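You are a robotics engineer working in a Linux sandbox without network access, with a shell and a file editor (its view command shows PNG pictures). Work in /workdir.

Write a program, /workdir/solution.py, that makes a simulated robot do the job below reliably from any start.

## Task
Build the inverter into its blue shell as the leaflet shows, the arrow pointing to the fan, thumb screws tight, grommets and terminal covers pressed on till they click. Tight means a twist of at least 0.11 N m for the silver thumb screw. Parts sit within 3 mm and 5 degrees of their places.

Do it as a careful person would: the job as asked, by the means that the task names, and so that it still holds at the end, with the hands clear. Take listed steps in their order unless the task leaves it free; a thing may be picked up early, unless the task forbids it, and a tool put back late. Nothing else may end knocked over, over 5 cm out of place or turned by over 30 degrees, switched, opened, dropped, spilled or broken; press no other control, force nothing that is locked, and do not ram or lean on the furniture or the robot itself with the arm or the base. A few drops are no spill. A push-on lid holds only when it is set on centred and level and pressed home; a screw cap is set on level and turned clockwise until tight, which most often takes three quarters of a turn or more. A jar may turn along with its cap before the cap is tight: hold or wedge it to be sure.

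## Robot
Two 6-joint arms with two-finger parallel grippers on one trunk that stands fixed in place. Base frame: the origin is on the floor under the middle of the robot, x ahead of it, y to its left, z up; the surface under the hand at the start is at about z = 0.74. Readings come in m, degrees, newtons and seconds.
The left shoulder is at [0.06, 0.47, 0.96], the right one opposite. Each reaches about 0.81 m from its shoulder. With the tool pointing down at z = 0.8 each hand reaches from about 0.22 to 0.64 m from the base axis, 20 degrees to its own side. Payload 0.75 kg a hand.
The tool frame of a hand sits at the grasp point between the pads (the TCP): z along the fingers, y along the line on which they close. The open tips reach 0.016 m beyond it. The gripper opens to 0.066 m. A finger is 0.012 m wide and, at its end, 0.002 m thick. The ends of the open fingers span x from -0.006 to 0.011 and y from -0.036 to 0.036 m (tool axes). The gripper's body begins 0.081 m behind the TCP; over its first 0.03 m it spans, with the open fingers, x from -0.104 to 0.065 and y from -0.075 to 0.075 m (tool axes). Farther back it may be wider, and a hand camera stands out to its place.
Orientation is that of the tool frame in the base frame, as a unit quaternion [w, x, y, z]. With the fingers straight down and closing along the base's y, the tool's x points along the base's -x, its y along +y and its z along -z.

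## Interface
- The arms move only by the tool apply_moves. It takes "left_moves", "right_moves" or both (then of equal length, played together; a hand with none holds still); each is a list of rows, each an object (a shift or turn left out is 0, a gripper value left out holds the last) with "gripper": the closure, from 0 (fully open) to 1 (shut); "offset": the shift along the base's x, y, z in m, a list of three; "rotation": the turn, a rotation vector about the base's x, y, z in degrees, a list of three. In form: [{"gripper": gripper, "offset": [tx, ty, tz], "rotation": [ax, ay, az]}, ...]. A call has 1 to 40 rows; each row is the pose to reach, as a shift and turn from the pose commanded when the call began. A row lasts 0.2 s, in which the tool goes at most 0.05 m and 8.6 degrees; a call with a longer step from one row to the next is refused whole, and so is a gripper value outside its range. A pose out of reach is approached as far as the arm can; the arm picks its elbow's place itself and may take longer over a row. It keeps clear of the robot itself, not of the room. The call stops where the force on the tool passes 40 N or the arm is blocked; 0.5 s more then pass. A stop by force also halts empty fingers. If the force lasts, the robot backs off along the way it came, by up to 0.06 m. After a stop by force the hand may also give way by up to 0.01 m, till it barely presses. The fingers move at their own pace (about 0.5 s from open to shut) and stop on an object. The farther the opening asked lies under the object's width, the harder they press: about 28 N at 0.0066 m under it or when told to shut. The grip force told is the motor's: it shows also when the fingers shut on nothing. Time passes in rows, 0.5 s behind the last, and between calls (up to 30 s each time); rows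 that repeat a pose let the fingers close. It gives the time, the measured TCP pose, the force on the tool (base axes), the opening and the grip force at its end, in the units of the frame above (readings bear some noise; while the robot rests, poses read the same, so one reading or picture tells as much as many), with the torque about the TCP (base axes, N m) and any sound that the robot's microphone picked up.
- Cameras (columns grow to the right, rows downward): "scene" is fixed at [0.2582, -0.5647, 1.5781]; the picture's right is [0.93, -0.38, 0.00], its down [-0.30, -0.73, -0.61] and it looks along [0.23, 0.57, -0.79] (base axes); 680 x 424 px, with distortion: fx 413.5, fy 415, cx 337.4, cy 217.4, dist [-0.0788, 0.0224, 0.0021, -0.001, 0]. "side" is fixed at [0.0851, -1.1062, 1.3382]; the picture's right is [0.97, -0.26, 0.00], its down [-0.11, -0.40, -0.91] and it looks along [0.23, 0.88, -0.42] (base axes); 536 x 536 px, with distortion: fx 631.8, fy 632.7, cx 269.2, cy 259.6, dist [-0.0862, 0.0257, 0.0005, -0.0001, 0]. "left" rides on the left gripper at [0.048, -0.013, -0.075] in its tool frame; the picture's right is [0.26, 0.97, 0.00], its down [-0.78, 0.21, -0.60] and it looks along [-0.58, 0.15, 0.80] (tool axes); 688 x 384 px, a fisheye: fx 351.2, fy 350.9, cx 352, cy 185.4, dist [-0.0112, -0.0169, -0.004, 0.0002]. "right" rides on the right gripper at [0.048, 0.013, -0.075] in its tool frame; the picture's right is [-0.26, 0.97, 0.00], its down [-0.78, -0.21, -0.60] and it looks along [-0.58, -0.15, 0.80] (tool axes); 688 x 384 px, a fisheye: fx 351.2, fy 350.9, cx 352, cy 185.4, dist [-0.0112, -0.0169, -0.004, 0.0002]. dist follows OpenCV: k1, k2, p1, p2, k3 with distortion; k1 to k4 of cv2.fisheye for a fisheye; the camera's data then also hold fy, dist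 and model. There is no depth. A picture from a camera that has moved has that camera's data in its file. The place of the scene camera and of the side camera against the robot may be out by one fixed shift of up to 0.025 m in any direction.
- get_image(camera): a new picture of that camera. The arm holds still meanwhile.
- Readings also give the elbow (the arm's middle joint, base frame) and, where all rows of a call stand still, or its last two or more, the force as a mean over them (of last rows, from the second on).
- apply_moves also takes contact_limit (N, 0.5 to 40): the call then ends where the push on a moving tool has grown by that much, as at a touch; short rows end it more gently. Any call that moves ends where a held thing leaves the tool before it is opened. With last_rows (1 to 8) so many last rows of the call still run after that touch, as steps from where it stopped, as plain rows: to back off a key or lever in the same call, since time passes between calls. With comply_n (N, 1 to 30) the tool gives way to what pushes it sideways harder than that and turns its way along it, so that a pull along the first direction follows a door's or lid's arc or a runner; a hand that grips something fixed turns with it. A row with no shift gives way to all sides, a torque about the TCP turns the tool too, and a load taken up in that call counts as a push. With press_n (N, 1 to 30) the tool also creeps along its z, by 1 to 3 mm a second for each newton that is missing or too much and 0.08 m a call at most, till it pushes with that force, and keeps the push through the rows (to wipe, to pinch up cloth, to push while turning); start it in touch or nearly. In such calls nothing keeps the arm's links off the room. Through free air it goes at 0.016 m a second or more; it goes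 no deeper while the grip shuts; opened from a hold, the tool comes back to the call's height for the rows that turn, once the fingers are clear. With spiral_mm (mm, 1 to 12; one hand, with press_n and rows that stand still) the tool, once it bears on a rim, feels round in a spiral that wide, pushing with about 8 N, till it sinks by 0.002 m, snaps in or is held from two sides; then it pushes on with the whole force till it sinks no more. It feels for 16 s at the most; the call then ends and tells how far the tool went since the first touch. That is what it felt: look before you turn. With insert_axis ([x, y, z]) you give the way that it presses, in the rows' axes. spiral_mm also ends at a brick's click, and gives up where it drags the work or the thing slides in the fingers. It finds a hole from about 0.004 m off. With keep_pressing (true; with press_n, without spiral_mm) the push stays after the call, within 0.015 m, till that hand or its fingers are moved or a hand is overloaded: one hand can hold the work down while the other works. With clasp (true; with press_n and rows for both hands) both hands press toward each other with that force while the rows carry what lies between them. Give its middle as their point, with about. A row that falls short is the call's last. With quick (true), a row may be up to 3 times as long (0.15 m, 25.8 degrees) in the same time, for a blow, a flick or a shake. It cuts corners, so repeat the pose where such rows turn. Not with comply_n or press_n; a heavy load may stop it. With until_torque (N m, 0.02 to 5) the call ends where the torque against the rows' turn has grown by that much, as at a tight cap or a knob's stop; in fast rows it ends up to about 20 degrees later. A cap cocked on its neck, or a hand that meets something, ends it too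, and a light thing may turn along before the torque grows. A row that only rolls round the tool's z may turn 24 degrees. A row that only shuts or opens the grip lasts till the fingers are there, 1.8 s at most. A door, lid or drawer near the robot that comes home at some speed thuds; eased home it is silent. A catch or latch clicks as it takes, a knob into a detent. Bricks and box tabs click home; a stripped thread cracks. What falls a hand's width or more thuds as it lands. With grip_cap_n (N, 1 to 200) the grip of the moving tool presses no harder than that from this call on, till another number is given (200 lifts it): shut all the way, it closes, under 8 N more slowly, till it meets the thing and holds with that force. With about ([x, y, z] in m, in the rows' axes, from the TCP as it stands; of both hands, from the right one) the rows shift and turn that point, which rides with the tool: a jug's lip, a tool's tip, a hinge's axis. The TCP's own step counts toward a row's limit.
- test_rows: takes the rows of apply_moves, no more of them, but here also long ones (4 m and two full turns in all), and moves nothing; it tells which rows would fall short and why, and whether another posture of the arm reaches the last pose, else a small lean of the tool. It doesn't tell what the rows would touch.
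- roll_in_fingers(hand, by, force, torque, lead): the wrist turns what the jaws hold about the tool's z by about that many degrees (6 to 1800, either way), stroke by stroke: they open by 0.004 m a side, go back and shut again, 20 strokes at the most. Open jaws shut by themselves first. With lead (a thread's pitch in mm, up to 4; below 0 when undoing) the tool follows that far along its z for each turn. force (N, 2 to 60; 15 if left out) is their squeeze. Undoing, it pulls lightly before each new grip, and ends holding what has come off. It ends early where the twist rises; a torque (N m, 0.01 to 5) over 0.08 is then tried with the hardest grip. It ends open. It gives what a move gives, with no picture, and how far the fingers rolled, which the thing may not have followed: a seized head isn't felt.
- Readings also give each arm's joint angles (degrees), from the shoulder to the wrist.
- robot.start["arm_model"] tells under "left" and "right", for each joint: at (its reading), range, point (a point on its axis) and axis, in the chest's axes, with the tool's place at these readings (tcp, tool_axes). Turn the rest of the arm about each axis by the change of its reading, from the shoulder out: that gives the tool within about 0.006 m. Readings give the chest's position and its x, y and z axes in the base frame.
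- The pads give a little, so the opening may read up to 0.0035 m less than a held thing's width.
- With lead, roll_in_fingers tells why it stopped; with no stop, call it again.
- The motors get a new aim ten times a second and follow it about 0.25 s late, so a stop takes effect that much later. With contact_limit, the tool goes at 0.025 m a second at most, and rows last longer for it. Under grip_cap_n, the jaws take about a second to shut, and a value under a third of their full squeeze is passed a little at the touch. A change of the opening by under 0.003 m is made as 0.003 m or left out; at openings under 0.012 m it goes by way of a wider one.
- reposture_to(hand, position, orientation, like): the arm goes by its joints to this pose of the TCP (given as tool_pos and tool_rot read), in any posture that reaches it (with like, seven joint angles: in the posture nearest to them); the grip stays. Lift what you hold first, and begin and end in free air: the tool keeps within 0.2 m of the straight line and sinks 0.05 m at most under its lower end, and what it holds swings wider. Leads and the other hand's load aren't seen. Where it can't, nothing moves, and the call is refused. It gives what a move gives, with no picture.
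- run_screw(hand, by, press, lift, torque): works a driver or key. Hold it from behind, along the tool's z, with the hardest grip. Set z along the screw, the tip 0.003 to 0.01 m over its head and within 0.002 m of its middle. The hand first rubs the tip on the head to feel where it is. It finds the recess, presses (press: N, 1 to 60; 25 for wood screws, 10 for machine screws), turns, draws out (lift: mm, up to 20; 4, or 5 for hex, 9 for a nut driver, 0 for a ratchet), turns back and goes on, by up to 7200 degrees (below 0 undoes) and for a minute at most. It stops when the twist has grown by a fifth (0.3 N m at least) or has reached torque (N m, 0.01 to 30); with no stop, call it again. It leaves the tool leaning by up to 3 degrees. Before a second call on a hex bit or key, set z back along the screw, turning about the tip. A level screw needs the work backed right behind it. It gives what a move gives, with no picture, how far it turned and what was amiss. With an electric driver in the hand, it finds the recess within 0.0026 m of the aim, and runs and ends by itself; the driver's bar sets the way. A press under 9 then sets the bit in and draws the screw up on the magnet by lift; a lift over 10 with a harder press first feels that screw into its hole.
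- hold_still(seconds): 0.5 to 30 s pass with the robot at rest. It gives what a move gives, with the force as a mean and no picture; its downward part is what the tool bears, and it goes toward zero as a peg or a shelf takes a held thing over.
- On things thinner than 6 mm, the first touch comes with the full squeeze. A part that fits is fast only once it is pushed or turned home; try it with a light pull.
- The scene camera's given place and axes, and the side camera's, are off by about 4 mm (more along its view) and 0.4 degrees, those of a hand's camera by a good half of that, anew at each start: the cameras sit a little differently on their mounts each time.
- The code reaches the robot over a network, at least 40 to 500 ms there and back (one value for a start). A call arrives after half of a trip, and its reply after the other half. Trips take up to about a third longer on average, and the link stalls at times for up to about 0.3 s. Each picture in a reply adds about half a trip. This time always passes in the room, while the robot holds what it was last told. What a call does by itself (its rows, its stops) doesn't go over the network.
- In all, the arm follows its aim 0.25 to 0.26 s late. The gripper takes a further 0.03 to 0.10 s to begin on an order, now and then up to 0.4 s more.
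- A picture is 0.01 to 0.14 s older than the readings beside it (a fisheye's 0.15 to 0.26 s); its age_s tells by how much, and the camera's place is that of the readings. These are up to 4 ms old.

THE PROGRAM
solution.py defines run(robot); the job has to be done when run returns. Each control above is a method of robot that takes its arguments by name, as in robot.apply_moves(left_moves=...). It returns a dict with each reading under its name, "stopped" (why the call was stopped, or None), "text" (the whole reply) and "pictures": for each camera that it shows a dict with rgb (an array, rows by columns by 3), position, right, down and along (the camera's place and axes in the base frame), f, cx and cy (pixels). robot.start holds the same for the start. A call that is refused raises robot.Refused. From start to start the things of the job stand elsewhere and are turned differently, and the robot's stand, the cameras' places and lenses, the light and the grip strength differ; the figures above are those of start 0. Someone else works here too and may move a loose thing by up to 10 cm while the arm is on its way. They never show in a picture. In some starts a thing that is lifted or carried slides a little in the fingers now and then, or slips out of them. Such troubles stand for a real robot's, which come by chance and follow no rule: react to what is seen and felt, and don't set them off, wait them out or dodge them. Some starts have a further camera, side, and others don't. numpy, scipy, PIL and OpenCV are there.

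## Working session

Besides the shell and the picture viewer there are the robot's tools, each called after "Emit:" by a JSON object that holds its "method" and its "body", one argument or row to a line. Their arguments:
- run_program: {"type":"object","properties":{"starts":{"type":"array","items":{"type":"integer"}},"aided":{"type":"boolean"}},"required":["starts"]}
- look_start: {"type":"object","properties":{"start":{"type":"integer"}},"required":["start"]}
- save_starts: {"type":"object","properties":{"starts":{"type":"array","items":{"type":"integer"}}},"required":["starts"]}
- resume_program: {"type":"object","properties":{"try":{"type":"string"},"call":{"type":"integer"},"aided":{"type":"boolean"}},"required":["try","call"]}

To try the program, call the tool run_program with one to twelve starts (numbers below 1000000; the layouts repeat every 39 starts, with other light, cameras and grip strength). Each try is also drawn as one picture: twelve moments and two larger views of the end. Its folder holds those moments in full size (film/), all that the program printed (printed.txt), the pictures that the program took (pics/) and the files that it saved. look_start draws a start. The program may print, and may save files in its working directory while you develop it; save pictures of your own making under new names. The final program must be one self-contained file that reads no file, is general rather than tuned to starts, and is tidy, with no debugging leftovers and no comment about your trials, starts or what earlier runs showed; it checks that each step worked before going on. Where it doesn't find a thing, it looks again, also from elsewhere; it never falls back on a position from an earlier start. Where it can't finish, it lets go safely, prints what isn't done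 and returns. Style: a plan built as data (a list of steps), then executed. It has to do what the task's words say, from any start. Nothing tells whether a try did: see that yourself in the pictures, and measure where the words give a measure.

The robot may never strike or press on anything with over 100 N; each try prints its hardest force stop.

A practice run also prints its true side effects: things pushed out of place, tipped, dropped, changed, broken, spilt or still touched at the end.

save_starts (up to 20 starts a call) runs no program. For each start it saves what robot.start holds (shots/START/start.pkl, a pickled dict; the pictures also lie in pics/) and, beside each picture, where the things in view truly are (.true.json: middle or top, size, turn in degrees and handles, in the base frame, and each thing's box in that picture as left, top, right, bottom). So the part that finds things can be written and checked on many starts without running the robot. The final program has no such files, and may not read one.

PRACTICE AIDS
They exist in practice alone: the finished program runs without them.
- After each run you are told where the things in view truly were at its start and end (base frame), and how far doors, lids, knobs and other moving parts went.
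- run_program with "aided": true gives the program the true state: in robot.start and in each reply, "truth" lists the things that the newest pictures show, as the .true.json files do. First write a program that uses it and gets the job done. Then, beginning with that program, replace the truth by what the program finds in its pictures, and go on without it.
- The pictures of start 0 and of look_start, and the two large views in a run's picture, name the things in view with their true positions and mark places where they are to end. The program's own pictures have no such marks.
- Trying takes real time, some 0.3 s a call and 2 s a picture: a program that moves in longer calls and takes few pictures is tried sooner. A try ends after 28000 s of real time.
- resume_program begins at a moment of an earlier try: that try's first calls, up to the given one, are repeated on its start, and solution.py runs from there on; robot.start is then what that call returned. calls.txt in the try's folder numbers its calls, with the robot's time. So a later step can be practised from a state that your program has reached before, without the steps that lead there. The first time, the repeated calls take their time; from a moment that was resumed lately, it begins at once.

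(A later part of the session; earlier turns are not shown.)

View /workdir/v/a.png

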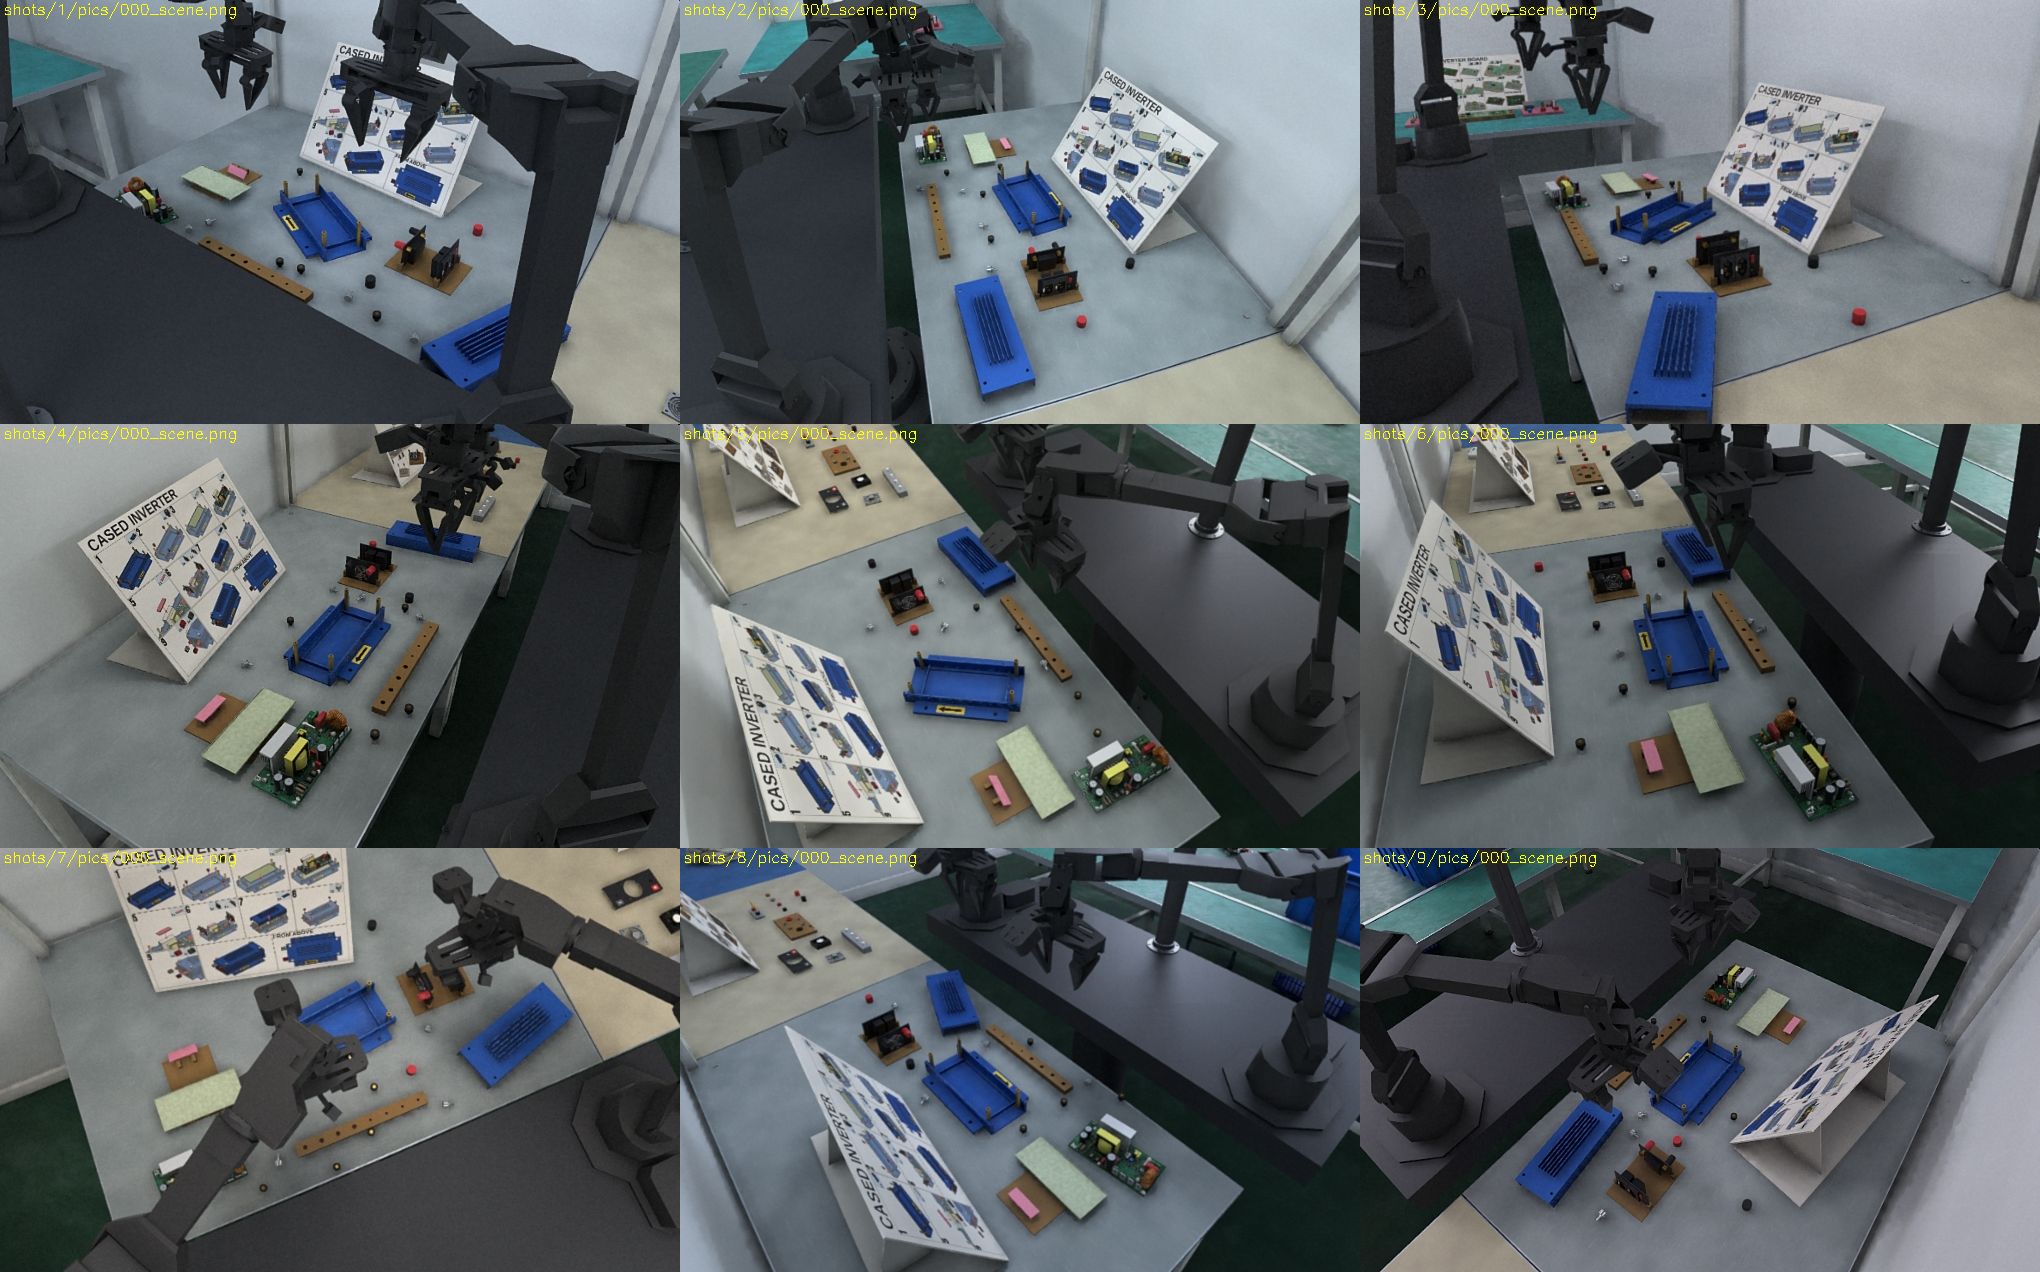

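```bash
cd /workdir; cat > tab.py <<'E'
import json,glob,pickle,numpy as np,collections
def truth(s):
    T={}
    for f in glob.glob(f'shots/{s}/pics/*.true.json'):
        for t in json.load(open(f))['things']:
            T[(t['name'],tuple(t['centre']))]=t
    return list(T.values())
if __name__=='__main__':
    by=collections.defaultdict(list)
    for s in range(39):
        for t in truth(s): by[t['name']].append((s,t))
    for n,l in by.items():
        print('==',n,len(l), set(tuple(t['size']) for s,t in l), set(k for s,t in l for k in t))
        if 'screw' in n or 'grommet' in n or 'cover' in n:
            c=np.array([t['centre'] for s,t in l]); print(c.min(0),c.max(0), collections.Counter((t['tilt'],tuple(t['foot_top_z'])) for s,t in l))
        else:
            print('; '.join(f"{s}:{t['centre'][0]:.3f},{t['centre'][1]:.3f},{t['centre'][2]:.3f} {t['yaw']:.0f}/{t['tilt']}" for s,t in l))
E
python3 tab.py
```

```text
== blue lower shell 39 {(0.236, 0.144, 0.059)} {'foot_top_z', 'size', 'centre', 'name', 'yaw', 'box', 'tilt'}
0:0.477,0.053,0.769 -45/0; 1:0.457,0.060,0.769 -118/0; 2:0.554,0.019,0.769 97/0; 3:0.501,0.026,0.769 30/0; 4:0.510,0.120,0.769 -90/0; 5:0.501,0.066,0.769 144/0; 6:0.440,0.129,0.769 87/0; 7:0.456,-0.053,0.769 -83/0; 8:0.460,0.020,0.769 -90/0; 9:0.410,-0.030,0.769 -90/0; 10:0.599,0.058,0.769 -174/0; 11:0.496,0.054,0.769 -76/0; 12:0.410,-0.030,0.769 -90/0; 13:0.555,0.084,0.769 4/0; 14:0.488,-0.052,0.769 -85/0; 15:0.446,0.021,0.769 -25/0; 16:0.410,-0.030,0.769 -90/0; 17:0.595,0.055,0.769 119/0; 18:0.490,0.008,0.769 -98/0; 19:0.400,0.122,0.769 87/0; 20:0.410,-0.030,0.769 -90/0; 21:0.440,0.165,0.769 -78/0; 22:0.485,0.052,0.769 -133/0; 23:0.457,0.004,0.769 94/0; 24:0.430,0.047,0.769 -95/0; 25:0.480,0.137,0.769 -88/0; 26:0.444,0.123,0.769 80/0;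 27:0.388,-0.063,0.769 91/0; 28:0.415,0.039,0.769 -97/0; 29:0.513,0.099,0.769 171/0; 30:0.452,-0.087,0.769 91/0; 31:0.456,0.003,0.769 -89/0; 32:0.456,-0.016,0.769 -82/0; 33:0.458,0.066,0.769 176/0; 34:0.519,0.043,0.769 -93/0; 35:0.460,0.020,0.769 -90/0; 36:0.460,0.120,0.769 -90/0; 37:0.543,0.157,0.769 74/0; 38:0.469,0.002,0.769 -89/0
== pale green insulating liner 39 {(0.167, 0.068, 0.004)} {'foot_top_z', 'size', 'centre', 'name', 'yaw', 'box', 'tilt'}
0:0.475,0.295,0.758 -90/0; 1:0.425,0.345,0.758 -90/0; 2:0.475,0.295,0.758 -90/0; 3:0.475,0.295,0.758 -90/0; 4:0.525,0.395,0.758 -90/0; 5:0.475,0.295,0.758 -90/0; 6:0.475,0.395,0.758 -90/0; 7:0.425,0.245,0.758 -90/0; 8:0.475,0.295,0.758 -90/0; 9:0.425,0.245,0.758 -90/0; 10:0.575,0.295,0.758 -90/0; 11:0.475,0.295,0.758 -90/0; 12:0.425,0.245,0.758 -90/0; 13:0.525,0.345,0.758 -90/0; 14:0.475,0.245,0.758 -90/0; 15:0.425,0.245,0.758 -90/0; 16:0.425,0.245,0.758 -90/0; 17:0.575,0.295,0.758 -90/0; 18:0.425,0.245,0.758 -90/0; 19:0.425,0.395,0.758 -90/0; 20:0.425,0.245,0.758 -90/0; 21:0.425,0.395,0.758 -90/0; 22:0.475,0.295,0.758 -90/0; 23:0.425,0.245,0.758 -90/0; 24:0.425,0.345,0.758 -90/0; 25:0.525,0.395,0.758 -90/0; 26:0.475,0.395,0.758 -90/0; 27:0.425,0.245,0.758 -90/0; 28:0.425,0.345,0.758 -90/0; 29:0.525,0.395,0.758 -90/0; 30:0.475,0.195,0.758 -90/0; 31:0.475,0.295,0.758 -90/0; 32:0.475,0.245,0.758 -90/0; 33:0.425,0.345,0.758 -90/0; 34:0.525,0.295,0.758 -90/0; 35:0.475,0.295,0.758 -90/0; 36:0.475,0.395,0.758 -90/0; 37:0.525,0.445,0.758 -90/0; 38:0.475,0.295,0.758 -90/0
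== tested circuit board 39 {(0.082, 0.168, 0.048)} {'foot_top_z', 'size', 'centre', 'name', 'yaw', 'box', 'tilt'}
0:0.352,0.290,0.764 5/0; 1:0.269,0.406,0.764 167/0; 2:0.331,0.354,0.764 179/0; 3:0.325,0.265,0.764 -176/0; 4:0.426,0.392,0.764 -1/0; 5:0.336,0.376,0.764 -91/0; 6:0.350,0.469,0.764 6/0; 7:0.293,0.294,0.764 2/0; 8:0.360,0.331,0.764 -172/0; 9:0.295,0.281,0.764 3/0; 10:0.423,0.337,0.764 1/0; 11:0.322,0.281,0.764 -88/0; 12:0.270,0.278,0.764 16/0; 13:0.397,0.397,0.764 162/0; 14:0.337,0.293,0.764 -153/0; 15:0.298,0.286,0.764 -30/0; 16:0.275,0.313,0.764 -38/0; 17:0.423,0.301,0.764 82/0; 18:0.257,0.232,0.764 9/0; 19:0.260,0.408,0.764 3/0; 20:0.301,0.220,0.764 -176/0; 21:0.323,0.475,0.764 -3/0; 22:0.354,0.369,0.764 -1/0; 23:0.287,0.321,0.764 -176/0; 24:0.286,0.373,0.764 -87/0; 25:0.398,0.417,0.764 12/0; 26:0.362,0.389,0.764 -4/0; 27:0.298,0.236,0.764 -19/0; 28:0.295,0.365,0.764 -156/0; 29:0.412,0.441,0.764 4/0; 30:0.331,0.156,0.764 66/0; 31:0.341,0.390,0.764 -31/0; 32:0.331,0.294,0.764 -13/0; 33:0.274,0.311,0.764 -163/0; 34:0.420,0.407,0.764 -174/0; 35:0.321,0.357,0.764 -8/0; 36:0.321,0.434,0.764 164/0; 37:0.412,0.499,0.764 -1/0; 38:0.361,0.369,0.764 -11/0
== pink thermal pad 39 {(0.06, 0.02, 0.003)} {'foot_top_z', 'size', 'centre', 'name', 'yaw', 'box', 'tilt'}
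0:0.560,0.295,0.758 -90/0; 1:0.496,0.344,0.752 -93/48; 2:0.557,0.293,0.758 -86/0; 3:0.559,0.298,0.758 -78/0; 4:0.610,0.395,0.758 -90/0; 5:0.546,0.296,0.751 -92/46; 6:0.555,0.394,0.758 -90/0; 7:0.532,0.248,0.744 -91/166; 8:0.560,0.295,0.758 -90/0; 9:0.510,0.245,0.758 -90/0; 10:0.660,0.295,0.758 -90/0; 11:0.566,0.293,0.758 -89/0; 12:0.496,0.244,0.752 -94/49; 13:0.611,0.342,0.758 -83/0; 14:0.572,0.245,0.753 -91/90; 15:0.495,0.244,0.751 -87/45; 16:0.500,0.247,0.753 -90/68; 17:0.665,0.295,0.758 -95/0; 18:0.508,0.246,0.758 -86/0; 19:0.495,0.398,0.751 -86/47; 20:0.507,0.242,0.758 -92/0; 21:0.509,0.398,0.758 -93/0; 22:0.539,0.291,0.745 -94/0; 23:0.534,0.249,0.744 -88/168; 24:0.485,0.345,0.745 -92/180; 25:0.610,0.395,0.758 -90/0; 26:0.541,0.396,0.745 -93/0; 27:0.490,0.241,0.745 -88/0; 28:0.514,0.348,0.758 -86/0; 29:0.620,0.395,0.753 -90/64; 30:0.560,0.195,0.758 -90/0; 31:0.557,0.298,0.758 -91/0; 32:0.560,0.245,0.758 -90/0; 33:0.499,0.343,0.752 -89/59; 34:0.591,0.293,0.745 -86/0; 35:0.545,0.294,0.751 -86/45; 36:0.543,0.395,0.751 -86/41; 37:0.637,0.444,0.743 -88/170; 38:0.541,0.297,0.745 -95/0
== blue finned upper shell 39 {(0.236, 0.092, 0.042)} {'foot_top_z', 'size', 'centre', 'name', 'yaw', 'box', 'tilt'}
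0:0.344,-0.252,0.761 -90/0; 1:0.351,-0.376,0.761 -24/0; 2:0.367,-0.339,0.761 -88/0; 3:0.356,-0.426,0.761 63/0; 4:0.482,-0.355,0.761 5/0; 5:0.314,-0.268,0.761 -85/0; 6:0.310,-0.187,0.761 -88/0; 7:0.304,-0.389,0.761 107/0; 8:0.325,-0.260,0.761 -113/0; 9:0.302,-0.332,0.761 -84/0; 10:0.539,-0.449,0.761 -87/0; 11:0.373,-0.324,0.761 -90/0; 12:0.280,-0.358,0.761 101/0; 13:0.452,-0.268,0.761 97/0; 14:0.387,-0.463,0.761 -1/0; 15:0.292,-0.337,0.761 -89/0; 16:0.274,-0.387,0.761 -72/0; 17:0.430,-0.304,0.761 -81/0; 18:0.326,-0.417,0.761 79/0; 19:0.240,-0.248,0.761 88/0; 20:0.317,-0.399,0.761 -94/0; 21:0.303,-0.192,0.761 -86/0; 22:0.312,-0.266,0.761 83/0; 23:0.324,-0.321,0.761 -107/0; 24:0.324,-0.280,0.761 99/0; 25:0.379,-0.227,0.761 -104/0; 26:0.350,-0.175,0.761 -90/0; 27:0.343,-0.472,0.761 93/0; 28:0.325,-0.274,0.761 85/0; 29:0.404,-0.159,0.761 -87/0; 30:0.341,-0.415,0.761 -74/0; 31:0.295,-0.361,0.761 96/0; 32:0.394,-0.364,0.761 97/0; 33:0.307,-0.214,0.761 61/0; 34:0.383,-0.321,0.761 -95/0; 35:0.375,-0.330,0.761 -104/0; 36:0.398,-0.219,0.761 87/0; 37:0.368,-0.205,0.761 106/0; 38:0.372,-0.315,0.761 91/0
== black fan end 39 {(0.085, 0.055, 0.039)} {'foot_top_z', 'size', 'centre', 'name', 'yaw', 'box', 'tilt'}
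0:0.520,-0.199,0.771 180/88; 1:0.470,-0.149,0.771 180/88; 2:0.520,-0.198,0.771 -180/88; 3:0.520,-0.199,0.771 180/88; 4:0.570,-0.099,0.771 180/88; 5:0.520,-0.198,0.771 -180/88; 6:0.520,-0.099,0.771 180/88; 7:0.470,-0.248,0.771 -180/88; 8:0.520,-0.199,0.771 180/88; 9:0.470,-0.248,0.771 -180/88; 10:0.620,-0.199,0.771 180/88; 11:0.520,-0.198,0.771 -180/88; 12:0.470,-0.249,0.771 180/88; 13:0.570,-0.149,0.771 180/88; 14:0.520,-0.249,0.771 180/88; 15:0.470,-0.249,0.771 180/88; 16:0.470,-0.248,0.771 -180/88; 17:0.620,-0.199,0.771 180/88; 18:0.470,-0.248,0.771 -180/88; 19:0.470,-0.099,0.771 180/88; 20:0.470,-0.249,0.771 180/88; 21:0.470,-0.099,0.771 180/88; 22:0.520,-0.199,0.771 180/88; 23:0.470,-0.249,0.771 180/88; 24:0.470,-0.148,0.771 -180/88; 25:0.570,-0.099,0.771 180/88; 26:0.520,-0.098,0.771 -180/88; 27:0.470,-0.249,0.771 180/88; 28:0.470,-0.148,0.771 -180/88; 29:0.570,-0.099,0.771 180/88; 30:0.520,-0.298,0.771 -180/88; 31:0.520,-0.199,0.771 180/88; 32:0.520,-0.249,0.771 180/88; 33:0.470,-0.149,0.771 180/88; 34:0.570,-0.198,0.771 -180/88; 35:0.520,-0.199,0.771 180/88; 36:0.520,-0.099,0.771 180/88; 37:0.570,-0.049,0.771 180/88; 38:0.520,-0.198,0.771 -180/88
== black outlet end 39 {(0.085, 0.055, 0.024)} {'foot_top_z', 'size', 'centre', 'name', 'yaw', 'box', 'tilt'}
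0:0.520,-0.270,0.770 0/87; 1:0.470,-0.220,0.770 0/87; 2:0.520,-0.270,0.770 0/87; 3:0.520,-0.270,0.770 0/87; 4:0.570,-0.170,0.770 0/87; 5:0.520,-0.270,0.770 0/87; 6:0.520,-0.170,0.770 0/87; 7:0.470,-0.320,0.770 0/87; 8:0.520,-0.270,0.770 0/87; 9:0.470,-0.320,0.770 0/87; 10:0.620,-0.270,0.770 0/87; 11:0.520,-0.270,0.770 0/87; 12:0.470,-0.320,0.770 0/87; 13:0.570,-0.220,0.770 0/87; 14:0.520,-0.320,0.770 0/87; 15:0.470,-0.320,0.770 0/87; 16:0.470,-0.320,0.770 0/87; 17:0.620,-0.270,0.770 0/87; 18:0.470,-0.320,0.770 0/87; 19:0.470,-0.170,0.770 0/87; 20:0.470,-0.320,0.770 0/87; 21:0.470,-0.170,0.770 0/87; 22:0.520,-0.270,0.770 0/87; 23:0.470,-0.320,0.770 0/87; 24:0.470,-0.220,0.770 0/87; 25:0.570,-0.170,0.770 0/87; 26:0.520,-0.170,0.770 0/87; 27:0.470,-0.320,0.770 0/87; 28:0.470,-0.220,0.770 0/87; 29:0.570,-0.170,0.770 0/87; 30:0.520,-0.370,0.770 0/87; 31:0.520,-0.270,0.770 0/87; 32:0.520,-0.320,0.770 0/87; 33:0.470,-0.220,0.770 0/87; 34:0.570,-0.270,0.770 0/87; 35:0.520,-0.270,0.770 0/87; 36:0.520,-0.170,0.770 0/87; 37:0.570,-0.120,0.770 0/87; 38:0.520,-0.270,0.770 0/87
== black rubber grommet 156 {(0.015, 0.015, 0.017)} {'foot_top_z', 'size', 'centre', 'name', 'yaw', 'box', 'tilt'}
[ 0.198 -0.271  0.747] [0.675 0.456 0.754] Counter({(0, (0.74, 0.757)): 153, (0, (0.746, 0.763)): 1, (90, (0.738, 0.756)): 1, (62, (0.733, 0.76)): 1})
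== silver thumb screw 156 {(0.015, 0.015, 0.022)} {'foot_top_z', 'size', 'centre', 'name', 'yaw', 'box', 'tilt'}
[ 0.202 -0.449  0.747] [0.71  0.386 0.747] Counter({(90, (0.74, 0.755)): 155, (90, (0.738, 0.756)): 1})
== black terminal cover 39 {(0.019, 0.019, 0.019)} {'foot_top_z', 'size', 'centre', 'name', 'yaw', 'box', 'tilt'}
[ 0.263 -0.448  0.749] [ 0.777 -0.047  0.749] Counter({(0, (0.74, 0.759)): 39})
```

```bash
cd /workdir; cat > solution.py <<'E'
import numpy as np, pickle, time, os, sys
from scipy.spatial.transform import Rotation as Rot

def quat_R(q): return Rot.from_quat([q[1],q[2],q[3],q[0]]).as_matrix()
DOWN=np.diag([-1.,1.,-1.])
def rz(a): return Rot.from_euler('z',a,degrees=True).as_matrix()
def ry(a): return Rot.from_euler('y',a,degrees=True).as_matrix()

def run(robot):
    print(os.getcwd(), os.listdir('.'), sys.version, os.cpu_count())
    print([k for k in dir(robot) if not k.startswith('_')])
    s=robot.start
    print(s.keys()); print(s.get('truth'))
    cmd={h:(np.array(s[h+'_tool_pos']),quat_R(s[h+'_tool_rot'])) for h in('left','right')}
    log=[]
    def go(h,p,R,**kw):
        p0,R0=cmd[h]; d=np.array(p)-p0; rv=Rot.from_matrix(R@R0.T).as_rotvec(degrees=True)
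        n=int(max(1,np.ceil(np.linalg.norm(d)/0.03),np.ceil(np.linalg.norm(rv)/6)))
        rows=[dict(offset=list(d*(i+1)/n),rotation=list(rv*(i+1)/n)) for i in range(n)]
        t=time.time()
        r=robot.apply_moves(**{h+'_moves':rows+rows[-1:]},**kw)
        cmd[h]=(np.array(p),R)
        print(round(time.time()-t,2),h,np.round(p,3),'err',np.round((np.array(r[h+'_tool_pos'])-p)*1000,1),np.round(Rot.from_matrix(quat_R(r[h+'_tool_rot'])@R.T).as_rotvec(degrees=True),2),r['stopped'],r[h+'_contact_force'],list(r['pictures']))
        return r
    def pic(h):
        t=time.time()
        r=robot.get_image(camera=h); log.append(r); print('pic',time.time()-t); return r
    r=go('right',[0.3,-0.35,1.05],DOWN)
    print(r['text']); print(r.keys())
    print(robot.test_rows(left_moves=[dict(offset=[0.6,0,0])]))
    for y in (0.20,0.09,-0.02):
        for x,z in ((0.66,0.98),(0.63,0.9)):
            go('left',[x,y,z],ry(-20)@DOWN); r=pic('left')
    print(r['text']); print(r.keys()); print(r.get('truth'))
    pic('scene')
    pickle.dump(log,open('log.pkl','wb'))
E
python3 - <<'E'
import pickle,numpy as np,cv2
d=pickle.load(open('/workdir/shots/0/start.pkl','rb'))
def ray(p,u,v):
    K=np.array([[p['f'],0,p['cx']],[0,p['fy'],p['cy']],[0,0,1]])
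    if p['model']=='fisheye': x=cv2.fisheye.undistortPoints(np.array([[[u,v]]],float),K,p['dist'])[0,0]
    else: x=cv2.undistortPoints(np.array([[[u,v]]],float),K,p['dist'])[0,0]
    r=p['right']*x[0]+p['down']*x[1]+p['along']; return p['position'],r/np.linalg.norm(r)
def tri(a,b):
    A=0;B=0
    for o,r in (a,b):
        M=np.eye(3)-np.outer(r,r);A=A+M;B=B+M@o
    return np.linalg.solve(A,B)
P=d['pictures']
for a,b in (((396.5,43.5),(399,114)),((513,138),(529,160)),((433,240),(444,292))):
    print(tri(ray(P['scene'],*a),ray(P['side'],*b)))
E
```

```text
[0.77974742 0.29950076 1.02525548]
[ 0.85532074 -0.10350468  1.01200999]
[ 0.69006475 -0.13254508  0.76652918]
```

```bash
cd /workdir; python3 - <<'E'
s=open('solution.py').read()
a=s.index("    for y in (0.20"); b=s.index("    print(r['text']); print(r.keys()); print(r.get")
s=s[:a]+'''    TL=np.array([0.78,0.30,1.025]);TR=np.array([0.855,-0.10,1.02]);BR=np.array([0.69,-0.13,0.766])
    ex=TR-TL; ey=BR-TR; n=np.cross(ey,ex); n/=np.linalg.norm(n); print(n)
    for v in (0.28,0.56,0.84):
        for u in (0.14,0.38,0.62,0.86):
            go('left',TL+ex*u+ey*v+n*0.06,ry(-20)@DOWN); r=pic('left')
'''+s[b:]
open('solution.py','w').write(s)
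E
```

```text
(no output)
```

Emit:
{"method": "run_program", "body": {
  "starts": [0],
  "aided": true
}}

```text
start 0: the program ran to its end; ended at 30 s after 27 calls; force stops 0; side effects: none; picture: runs/003_start0/film.png
truly, at the start (base frame, m): blue lower shell middle [0.477, 0.053, 0.769], turned -45.0 degrees; pale green insulating liner middle [0.475, 0.295, 0.758], turned -90.0 degrees; tested circuit board middle [0.352, 0.29, 0.764], turned 5.0 degrees; pink thermal pad middle [0.56, 0.295, 0.758], turned -90.0 degrees; blue finned upper shell middle [0.344, -0.252, 0.761], turned -90.0 degrees; black fan end middle [0.52, -0.199, 0.771], turned 180.0 degrees; black outlet end middle [0.52, -0.27, 0.77], turned 0.0 degrees; black rubber grommet middle [0.395, 0.423, 0.749], turned 57.0 degrees; silver thumb screw middle [0.439, -0.211, 0.747], turned -124.0 degrees; black rubber grommet middle [0.27, -0.141, 0.749], turned 172.0 degrees; silver thumb screw middle [0.264, -0.187, 0.747], turned -174.0 degrees; black rubber grommet middle [0.273, 0.22, 0.749], turned 153.0 degrees; silver thumb screw middle [0.673, -0.188, 0.747], turned 66.0 degrees; black rubber grommet middle [0.309, 0.071, 0.754], turned 85.0 degrees; silver thumb screw middle [0.598, -0.126, 0.747], turned 60.0 degrees; black terminal cover middle [0.645, -0.267, 0.749], turned -41.0 degrees
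truly, at the end (base frame, m): blue lower shell middle [0.477, 0.053, 0.769], turned -45.0 degrees; pale green insulating liner middle [0.475, 0.295, 0.758], turned -90.0 degrees; tested circuit board middle [0.352, 0.29, 0.764], turned 5.0 degrees; pink thermal pad middle [0.56, 0.295, 0.758], turned -90.0 degrees; blue finned upper shell middle [0.344, -0.252, 0.761], turned -90.0 degrees; black fan end middle [0.52, -0.199, 0.771], turned 180.0 degrees; black outlet end middle [0.52, -0.27, 0.77], turned 0.0 degrees; black rubber grommet middle [0.395, 0.423, 0.749], turned 57.0 degrees; silver thumb screw middle [0.439, -0.211, 0.747], turned -124.0 degrees; black rubber grommet middle [0.27, -0.141, 0.749], turned 172.0 degrees; silver thumb screw middle [0.264, -0.187, 0.747], turned -174.0 degrees; black rubber grommet middle [0.273, 0.22, 0.749], turned 153.0 degrees; silver thumb screw middle [0.673, -0.188, 0.747], turned 66.0 degrees; black rubber grommet middle [0.309, 0.071, 0.754], turned 85.0 degrees; silver thumb screw middle [0.598, -0.126, 0.747], turned 60.0 degrees; black terminal cover middle [0.645, -0.267, 0.749], turned -41.0 degrees
t_keys(['stopped', 'text', 'taken', 'truth', 'pictures'])
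[{'name': 'blue lower shell', 'centre': [0.477, 0.053, 0.769], 'size': [0.236, 0.144, 0.059], 'yaw': -45.0, 'tilt': 0, 'foot_top_z': [0.74, 0.799]}, {'name': 'pale green insulating liner', 'centre': [0.475, 0.295, 0.758], 'size': [0.167, 0.068, 0.004], 'yaw': -90.0, 'tilt': 0, 'foot_top_z': [0.756, 0.76]}, {'name': 'tested circuit board', 'centre': [0.352, 0.29, 0.764], 'size': [0.082, 0.168, 0.048], 'yaw': 5.0, 'tilt': 0, 'foot_top_z': [0.74, 0.788]}, {'name': 'pink thermal pad', 'centre': [0.56, 0.295, 0.758], 'size': [0.06, 0.02, 0.003], 'yaw': -90.0, 'tilt': 0, 'foot_top_z': [0.756, 0.759]}, {'name': 'blue finned upper shell', 'centre': [0.344, -0.252, 0.761], 'size': [0.236, 0.092, 0.042], 'yaw': -90.0, 'tilt': 0, 'foot_top_z': [0.74, 0.782]}, {'name': 'black fan end', 'centre': [0.52, -0.199, 0.771], 'size': [0.085, 0.055, 0.039], 'yaw': 180.0, 'tilt': 88, 'foot_top_z': [0.742, 0.799]}, {'name': 'black outlet end', 'centre': [0.52, -0.27, 0.77], 'size': [0.085, 0.055, 0.024], 'yaw': 0.0, 'tilt': 87, 'foot_top_z': [0.742, 0.798]}, {'name': 'black rubber grommet', 'centre': [0.395, 0.423, 0.749], 'size': [0.015, 0.015, 0.017], 'yaw': 57.0, 'tilt': 0, 'foot_top_z': [0.74, 0.757]}, {'name': 'silver thumb screw', 'centre': [0.439, -0.211, 0.747], 'size': [0.015, 0.015, 0.022], 'yaw': -124.0, 'tilt': 90, 'foot_top_z': [0.74, 0.755]}, {'name': 'black rubber grommet', 'centre': [0.27, -0.141, 0.749], 'size': [0.015, 0.015, 0.017], 'yaw': 172.0, 'tilt': 0, 'foot_top_z': [0.74, 0.757]}, {'name': 'silver thumb screw', 'centre': [0.264, -0.187, 0.747], 'size': [0.015, 0.015, 0.022], 'yaw': -174.0, 'tilt': 90, 'foot_top_z': [0.74, 0.755]}, {'name': 'black rubber grommet', 'centre': [0.273, 0.22, 0.749], 'size': [0.015, 0.015, 0.017], 'yaw': 153.0, 'tilt': 0, 'foot_top_z': [0.74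, 0.757]}, {'name': 'silver thumb screw', 'centre': [0.673, -0.188, 0.747], 'size': [0.015, 0.015, 0.022], 'yaw': 66.0, 'tilt': 90, 'foot_top_z': [0.74, 0.755]}, {'name': 'black rubber grommet', 'centre': [0.309, 0.071, 0.754], 'size': [0.015, 0.015, 0.017], 'yaw': 85.0, 'tilt': 0, 'foot_top_z': [0.746, 0.763]}, {'name': 'silver thumb screw', 'centre': [0.598, -0.126, 0.747], 'size': [0.015, 0.015, 0.022], 'yaw': 60.0, 'tilt': 90, 'foot_top_z': [0.74, 0.755]}, {'name': 'black terminal cover', 'centre': [0.645, -0.267, 0.749], 'size': [0.019, 0.019, 0.019], 'yaw': -41.0, 'tilt': 0, 'foot_top_z': [0.74, 0.759]}]
pic 0.7909271717071533
```

```bash
cd /workdir; ls -R runs/003_start0 | head -70; cut -c1-330 runs/003_start0/printed.txt; head -5 runs/003_start0/calls.txt
```

```text
runs/003_start0:
calls.txt
film
film.png
log.pkl
pics
printed.txt
solution.py

runs/003_start0/film:
00_0s.png
01_6s.png
02_6s.png
03_13s.png
04_13s.png
05_19s.png
06_19s.png
07_25s.png
08_25s.png
09_30s.png
10_30s.png
11_30s.png

runs/003_start0/pics:
000_left.json
000_left.png
000_right.json
000_right.png
000_scene.json
000_scene.png
000_side.json
000_side.png
005_left.json
005_left.png
007_left.json
007_left.png
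009_left.json
009_left.png
011_left.json
011_left.png
014_left.json
014_left.png
016_left.json
016_left.png
018_left.json
018_left.png
021_left.json
021_left.png
023_left.json
023_left.png
026_left.json
026_left.png
028_left.json
028_left.png
030_left.json
030_left.png
031_scene.json
031_scene.png
/workdir/runs/003_start0 ['.link', 'solution.py', 'printed.txt', 'pics'] 3.13.15 (main, Aug  5 2026, 12:25:43) [GCC 15.3.0] 2
['Refused', 'start']
dict_keys(['stopped', 'text', 'time', 'left_tool_pos', 'left_tool_rot', 'left_contact_force', 'left_moment', 'left_finger_gap', 'left_grasp_force', 'left_joint angles', 'left_elbow', 'right_tool_pos', 'right_tool_rot', 'right_contact_force', 'right_moment', 'right_finger_gap', 'right_grasp_force', 'right_joint angles', 'right_el
[{'name': 'blue lower shell', 'centre': [0.477, 0.053, 0.769], 'size': [0.236, 0.144, 0.059], 'yaw': -45.0, 'tilt': 0, 'foot_top_z': [0.74, 0.799]}, {'name': 'pale green insulating liner', 'centre': [0.475, 0.295, 0.758], 'size': [0.167, 0.068, 0.004], 'yaw': -90.0, 'tilt': 0, 'foot_top_z': [0.756, 0.76]}, {'name': 'tested circu
1.23 right [ 0.3  -0.35  1.05] err [1.7 2.3 1.5] [0.   0.23 0.34] None [7.4, 4.0, 2.1] []
time: 2.1
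left_tool_pos: [0.2815, 0.0699, 1.0742]
left_tool_rot: [-0.004, 0.001, 1.0, 0.006]
left_contact_force: [2.3, -3.0, 1.8]
left_moment: [0.13, 0.04, 0.08]
left_finger_gap: 0.066
left_grasp_force: 0.0
left_joint angles: [61.0, 21.6, 0.0, 57.5, 0.2, 101.8, 60.9]
left_elbow: [0.1399, 0.325, 1.217]
right_tool_pos: [0.3017, -0.3477, 1.0515]
right_tool_rot: [-0.002, -0.003, 1.0, 0.0]
right_contact_force: [7.4, 4.0, 2.1]
right_moment: [0.06, -0.24, -0.02]
right_finger_gap: 0.066
right_grasp_force: 0.2
right_joint angles: [26.8, -16.5, 0.0, 109.0, 0.1, 87.7, 26.4]
right_elbow: [0.0349, -0.483, 1.2651]
right joints allow a turn about the tool's z of: [140.0, -200.0]
chest position: [-0.0, 0.0001, 0.9602]
chest axes: [[1.0, 0.0, 0.0], [0.0, 1.0, 0.0], [0.0, 0.0, 1.0]]
dict_keys(['stopped', 'text', 'time', 'left_tool_pos', 'left_tool_rot', 'left_contact_force', 'left_moment', 'left_finger_gap', 'left_grasp_force', 'left_joint angles', 'left_elbow', 'right_tool_pos', 'right_tool_rot', 'right_contact_force', 'right_moment', 'right_finger_gap', 'right_grasp_force', 'right_joint angles', 'right_el
{'stopped': None, 'text': 'left hand would fall short: row 1 (row 1: the arm is stretched; short by 0.497 m and 0.0 degrees; no clear posture reaches the last pose from here)', 'left hand would fall short': 'row 1 (row 1: the arm is stretched; short by 0.497 m and 0.0 degrees; no clear posture reaches the last pose from here)', 
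[-0.81896633 -0.16044313  0.55095567]
1.98 left [0.695 0.226 0.986] err [-106.7  -38.5   18.9] [-0.37  5.75 -0.53] None [-10.7, 6.6, -3.0] []
pic 1.625847339630127
0.7 left [0.713 0.13  0.985] err [-123.6   57.5   21.9] [-0.52  5.52 -0.33] None [-6.6, 4.9, -1.8] []
pic 0.9360287189483643
0.65 left [0.731 0.034 0.984] err [-141.4  153.4   23.2] [-0.52  5.52 -0.33] None [-2.4, 1.5, 1.0] []
pic 1.0617222785949707
0.6 left [ 0.749 -0.062  0.983] err [-158.7  247.9   21.7] [-0.48  5.52 -0.55] None [2.6, 0.9, 0.7] []
pic 0.9353456497192383
1.86 left [0.649 0.218 0.915] err [-161.5  245.2   17.8] [-0.84  6.56 -0.5 ] None [10.9, -0.8, -0.5] []
pic 1.3400030136108398
1.15 left [0.667 0.122 0.914] err [-163.1  248.3   25.7] [-0.84  5.41 -0.5 ] None [-9.7, 2.6, -2.2] []
pic 1.0479588508605957
1.0 left [0.685 0.026 0.913] err [-164.1  247.    25.6] [-0.52  5.41 -0.33] None [-10.3, 5.2, -2.7] []
pic 1.0447454452514648
0.98 left [ 0.703 -0.07   0.912] err [-162.2  248.6   24.6] [-0.39  5.52 -0.42] None [-13.2, 8.9, -2.4] []
pic 1.2585690021514893
1.82 left [0.603 0.209 0.844] err [-163.2  246.3   19.6] [-0.84  6.45 -0.5 ] None [9.7, -1.8, -2.2] []
pic 0.9005134105682373
1.09 left [0.621 0.113 0.843] err [-164.3  248.5   26.9] [-0.73  5.3  -0.48] None [-8.2, 3.0, -0.6] []
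pic 1.1848812103271484
1.03 left [0.639 0.017 0.842] err [-163.7  250.4   26.4] [-0.52  5.3  -0.33] None [-8.8, 5.7, -0.9] []
pic 0.9370675086975098
1.01 left [ 0.657 -0.079  0.84 ] err [-163.5  249.7   24.4] [-0.5   5.41 -0.44] None [-10.1, 7.4, 0.5] []
pic 0.9488909244537354
taken
dict_keys(['stopped', 'text', 'taken', 'truth', 'pictures'])
[{'name': 'blue lower shell', 'centre': [0.477, 0.053, 0.769], 'size': [0.236, 0.144, 0.059], 'yaw': -45.0, 'tilt': 0, 'foot_top_z': [0.74, 0.799]}, {'name': 'pale green insulating liner', 'centre': [0.475, 0.295, 0.758], 'size': [0.167, 0.068, 0.004], 'yaw': -90.0, 'tilt': 0, 'foot_top_z': [0.756, 0.76]}, {'name': 'tested circu
pic 0.7909271717071533
1 2.1 s apply_moves
2 2.3 s test_rows
3 5.7 s apply_moves
4 6.0 s get_image
5 7.1 s apply_moves
```

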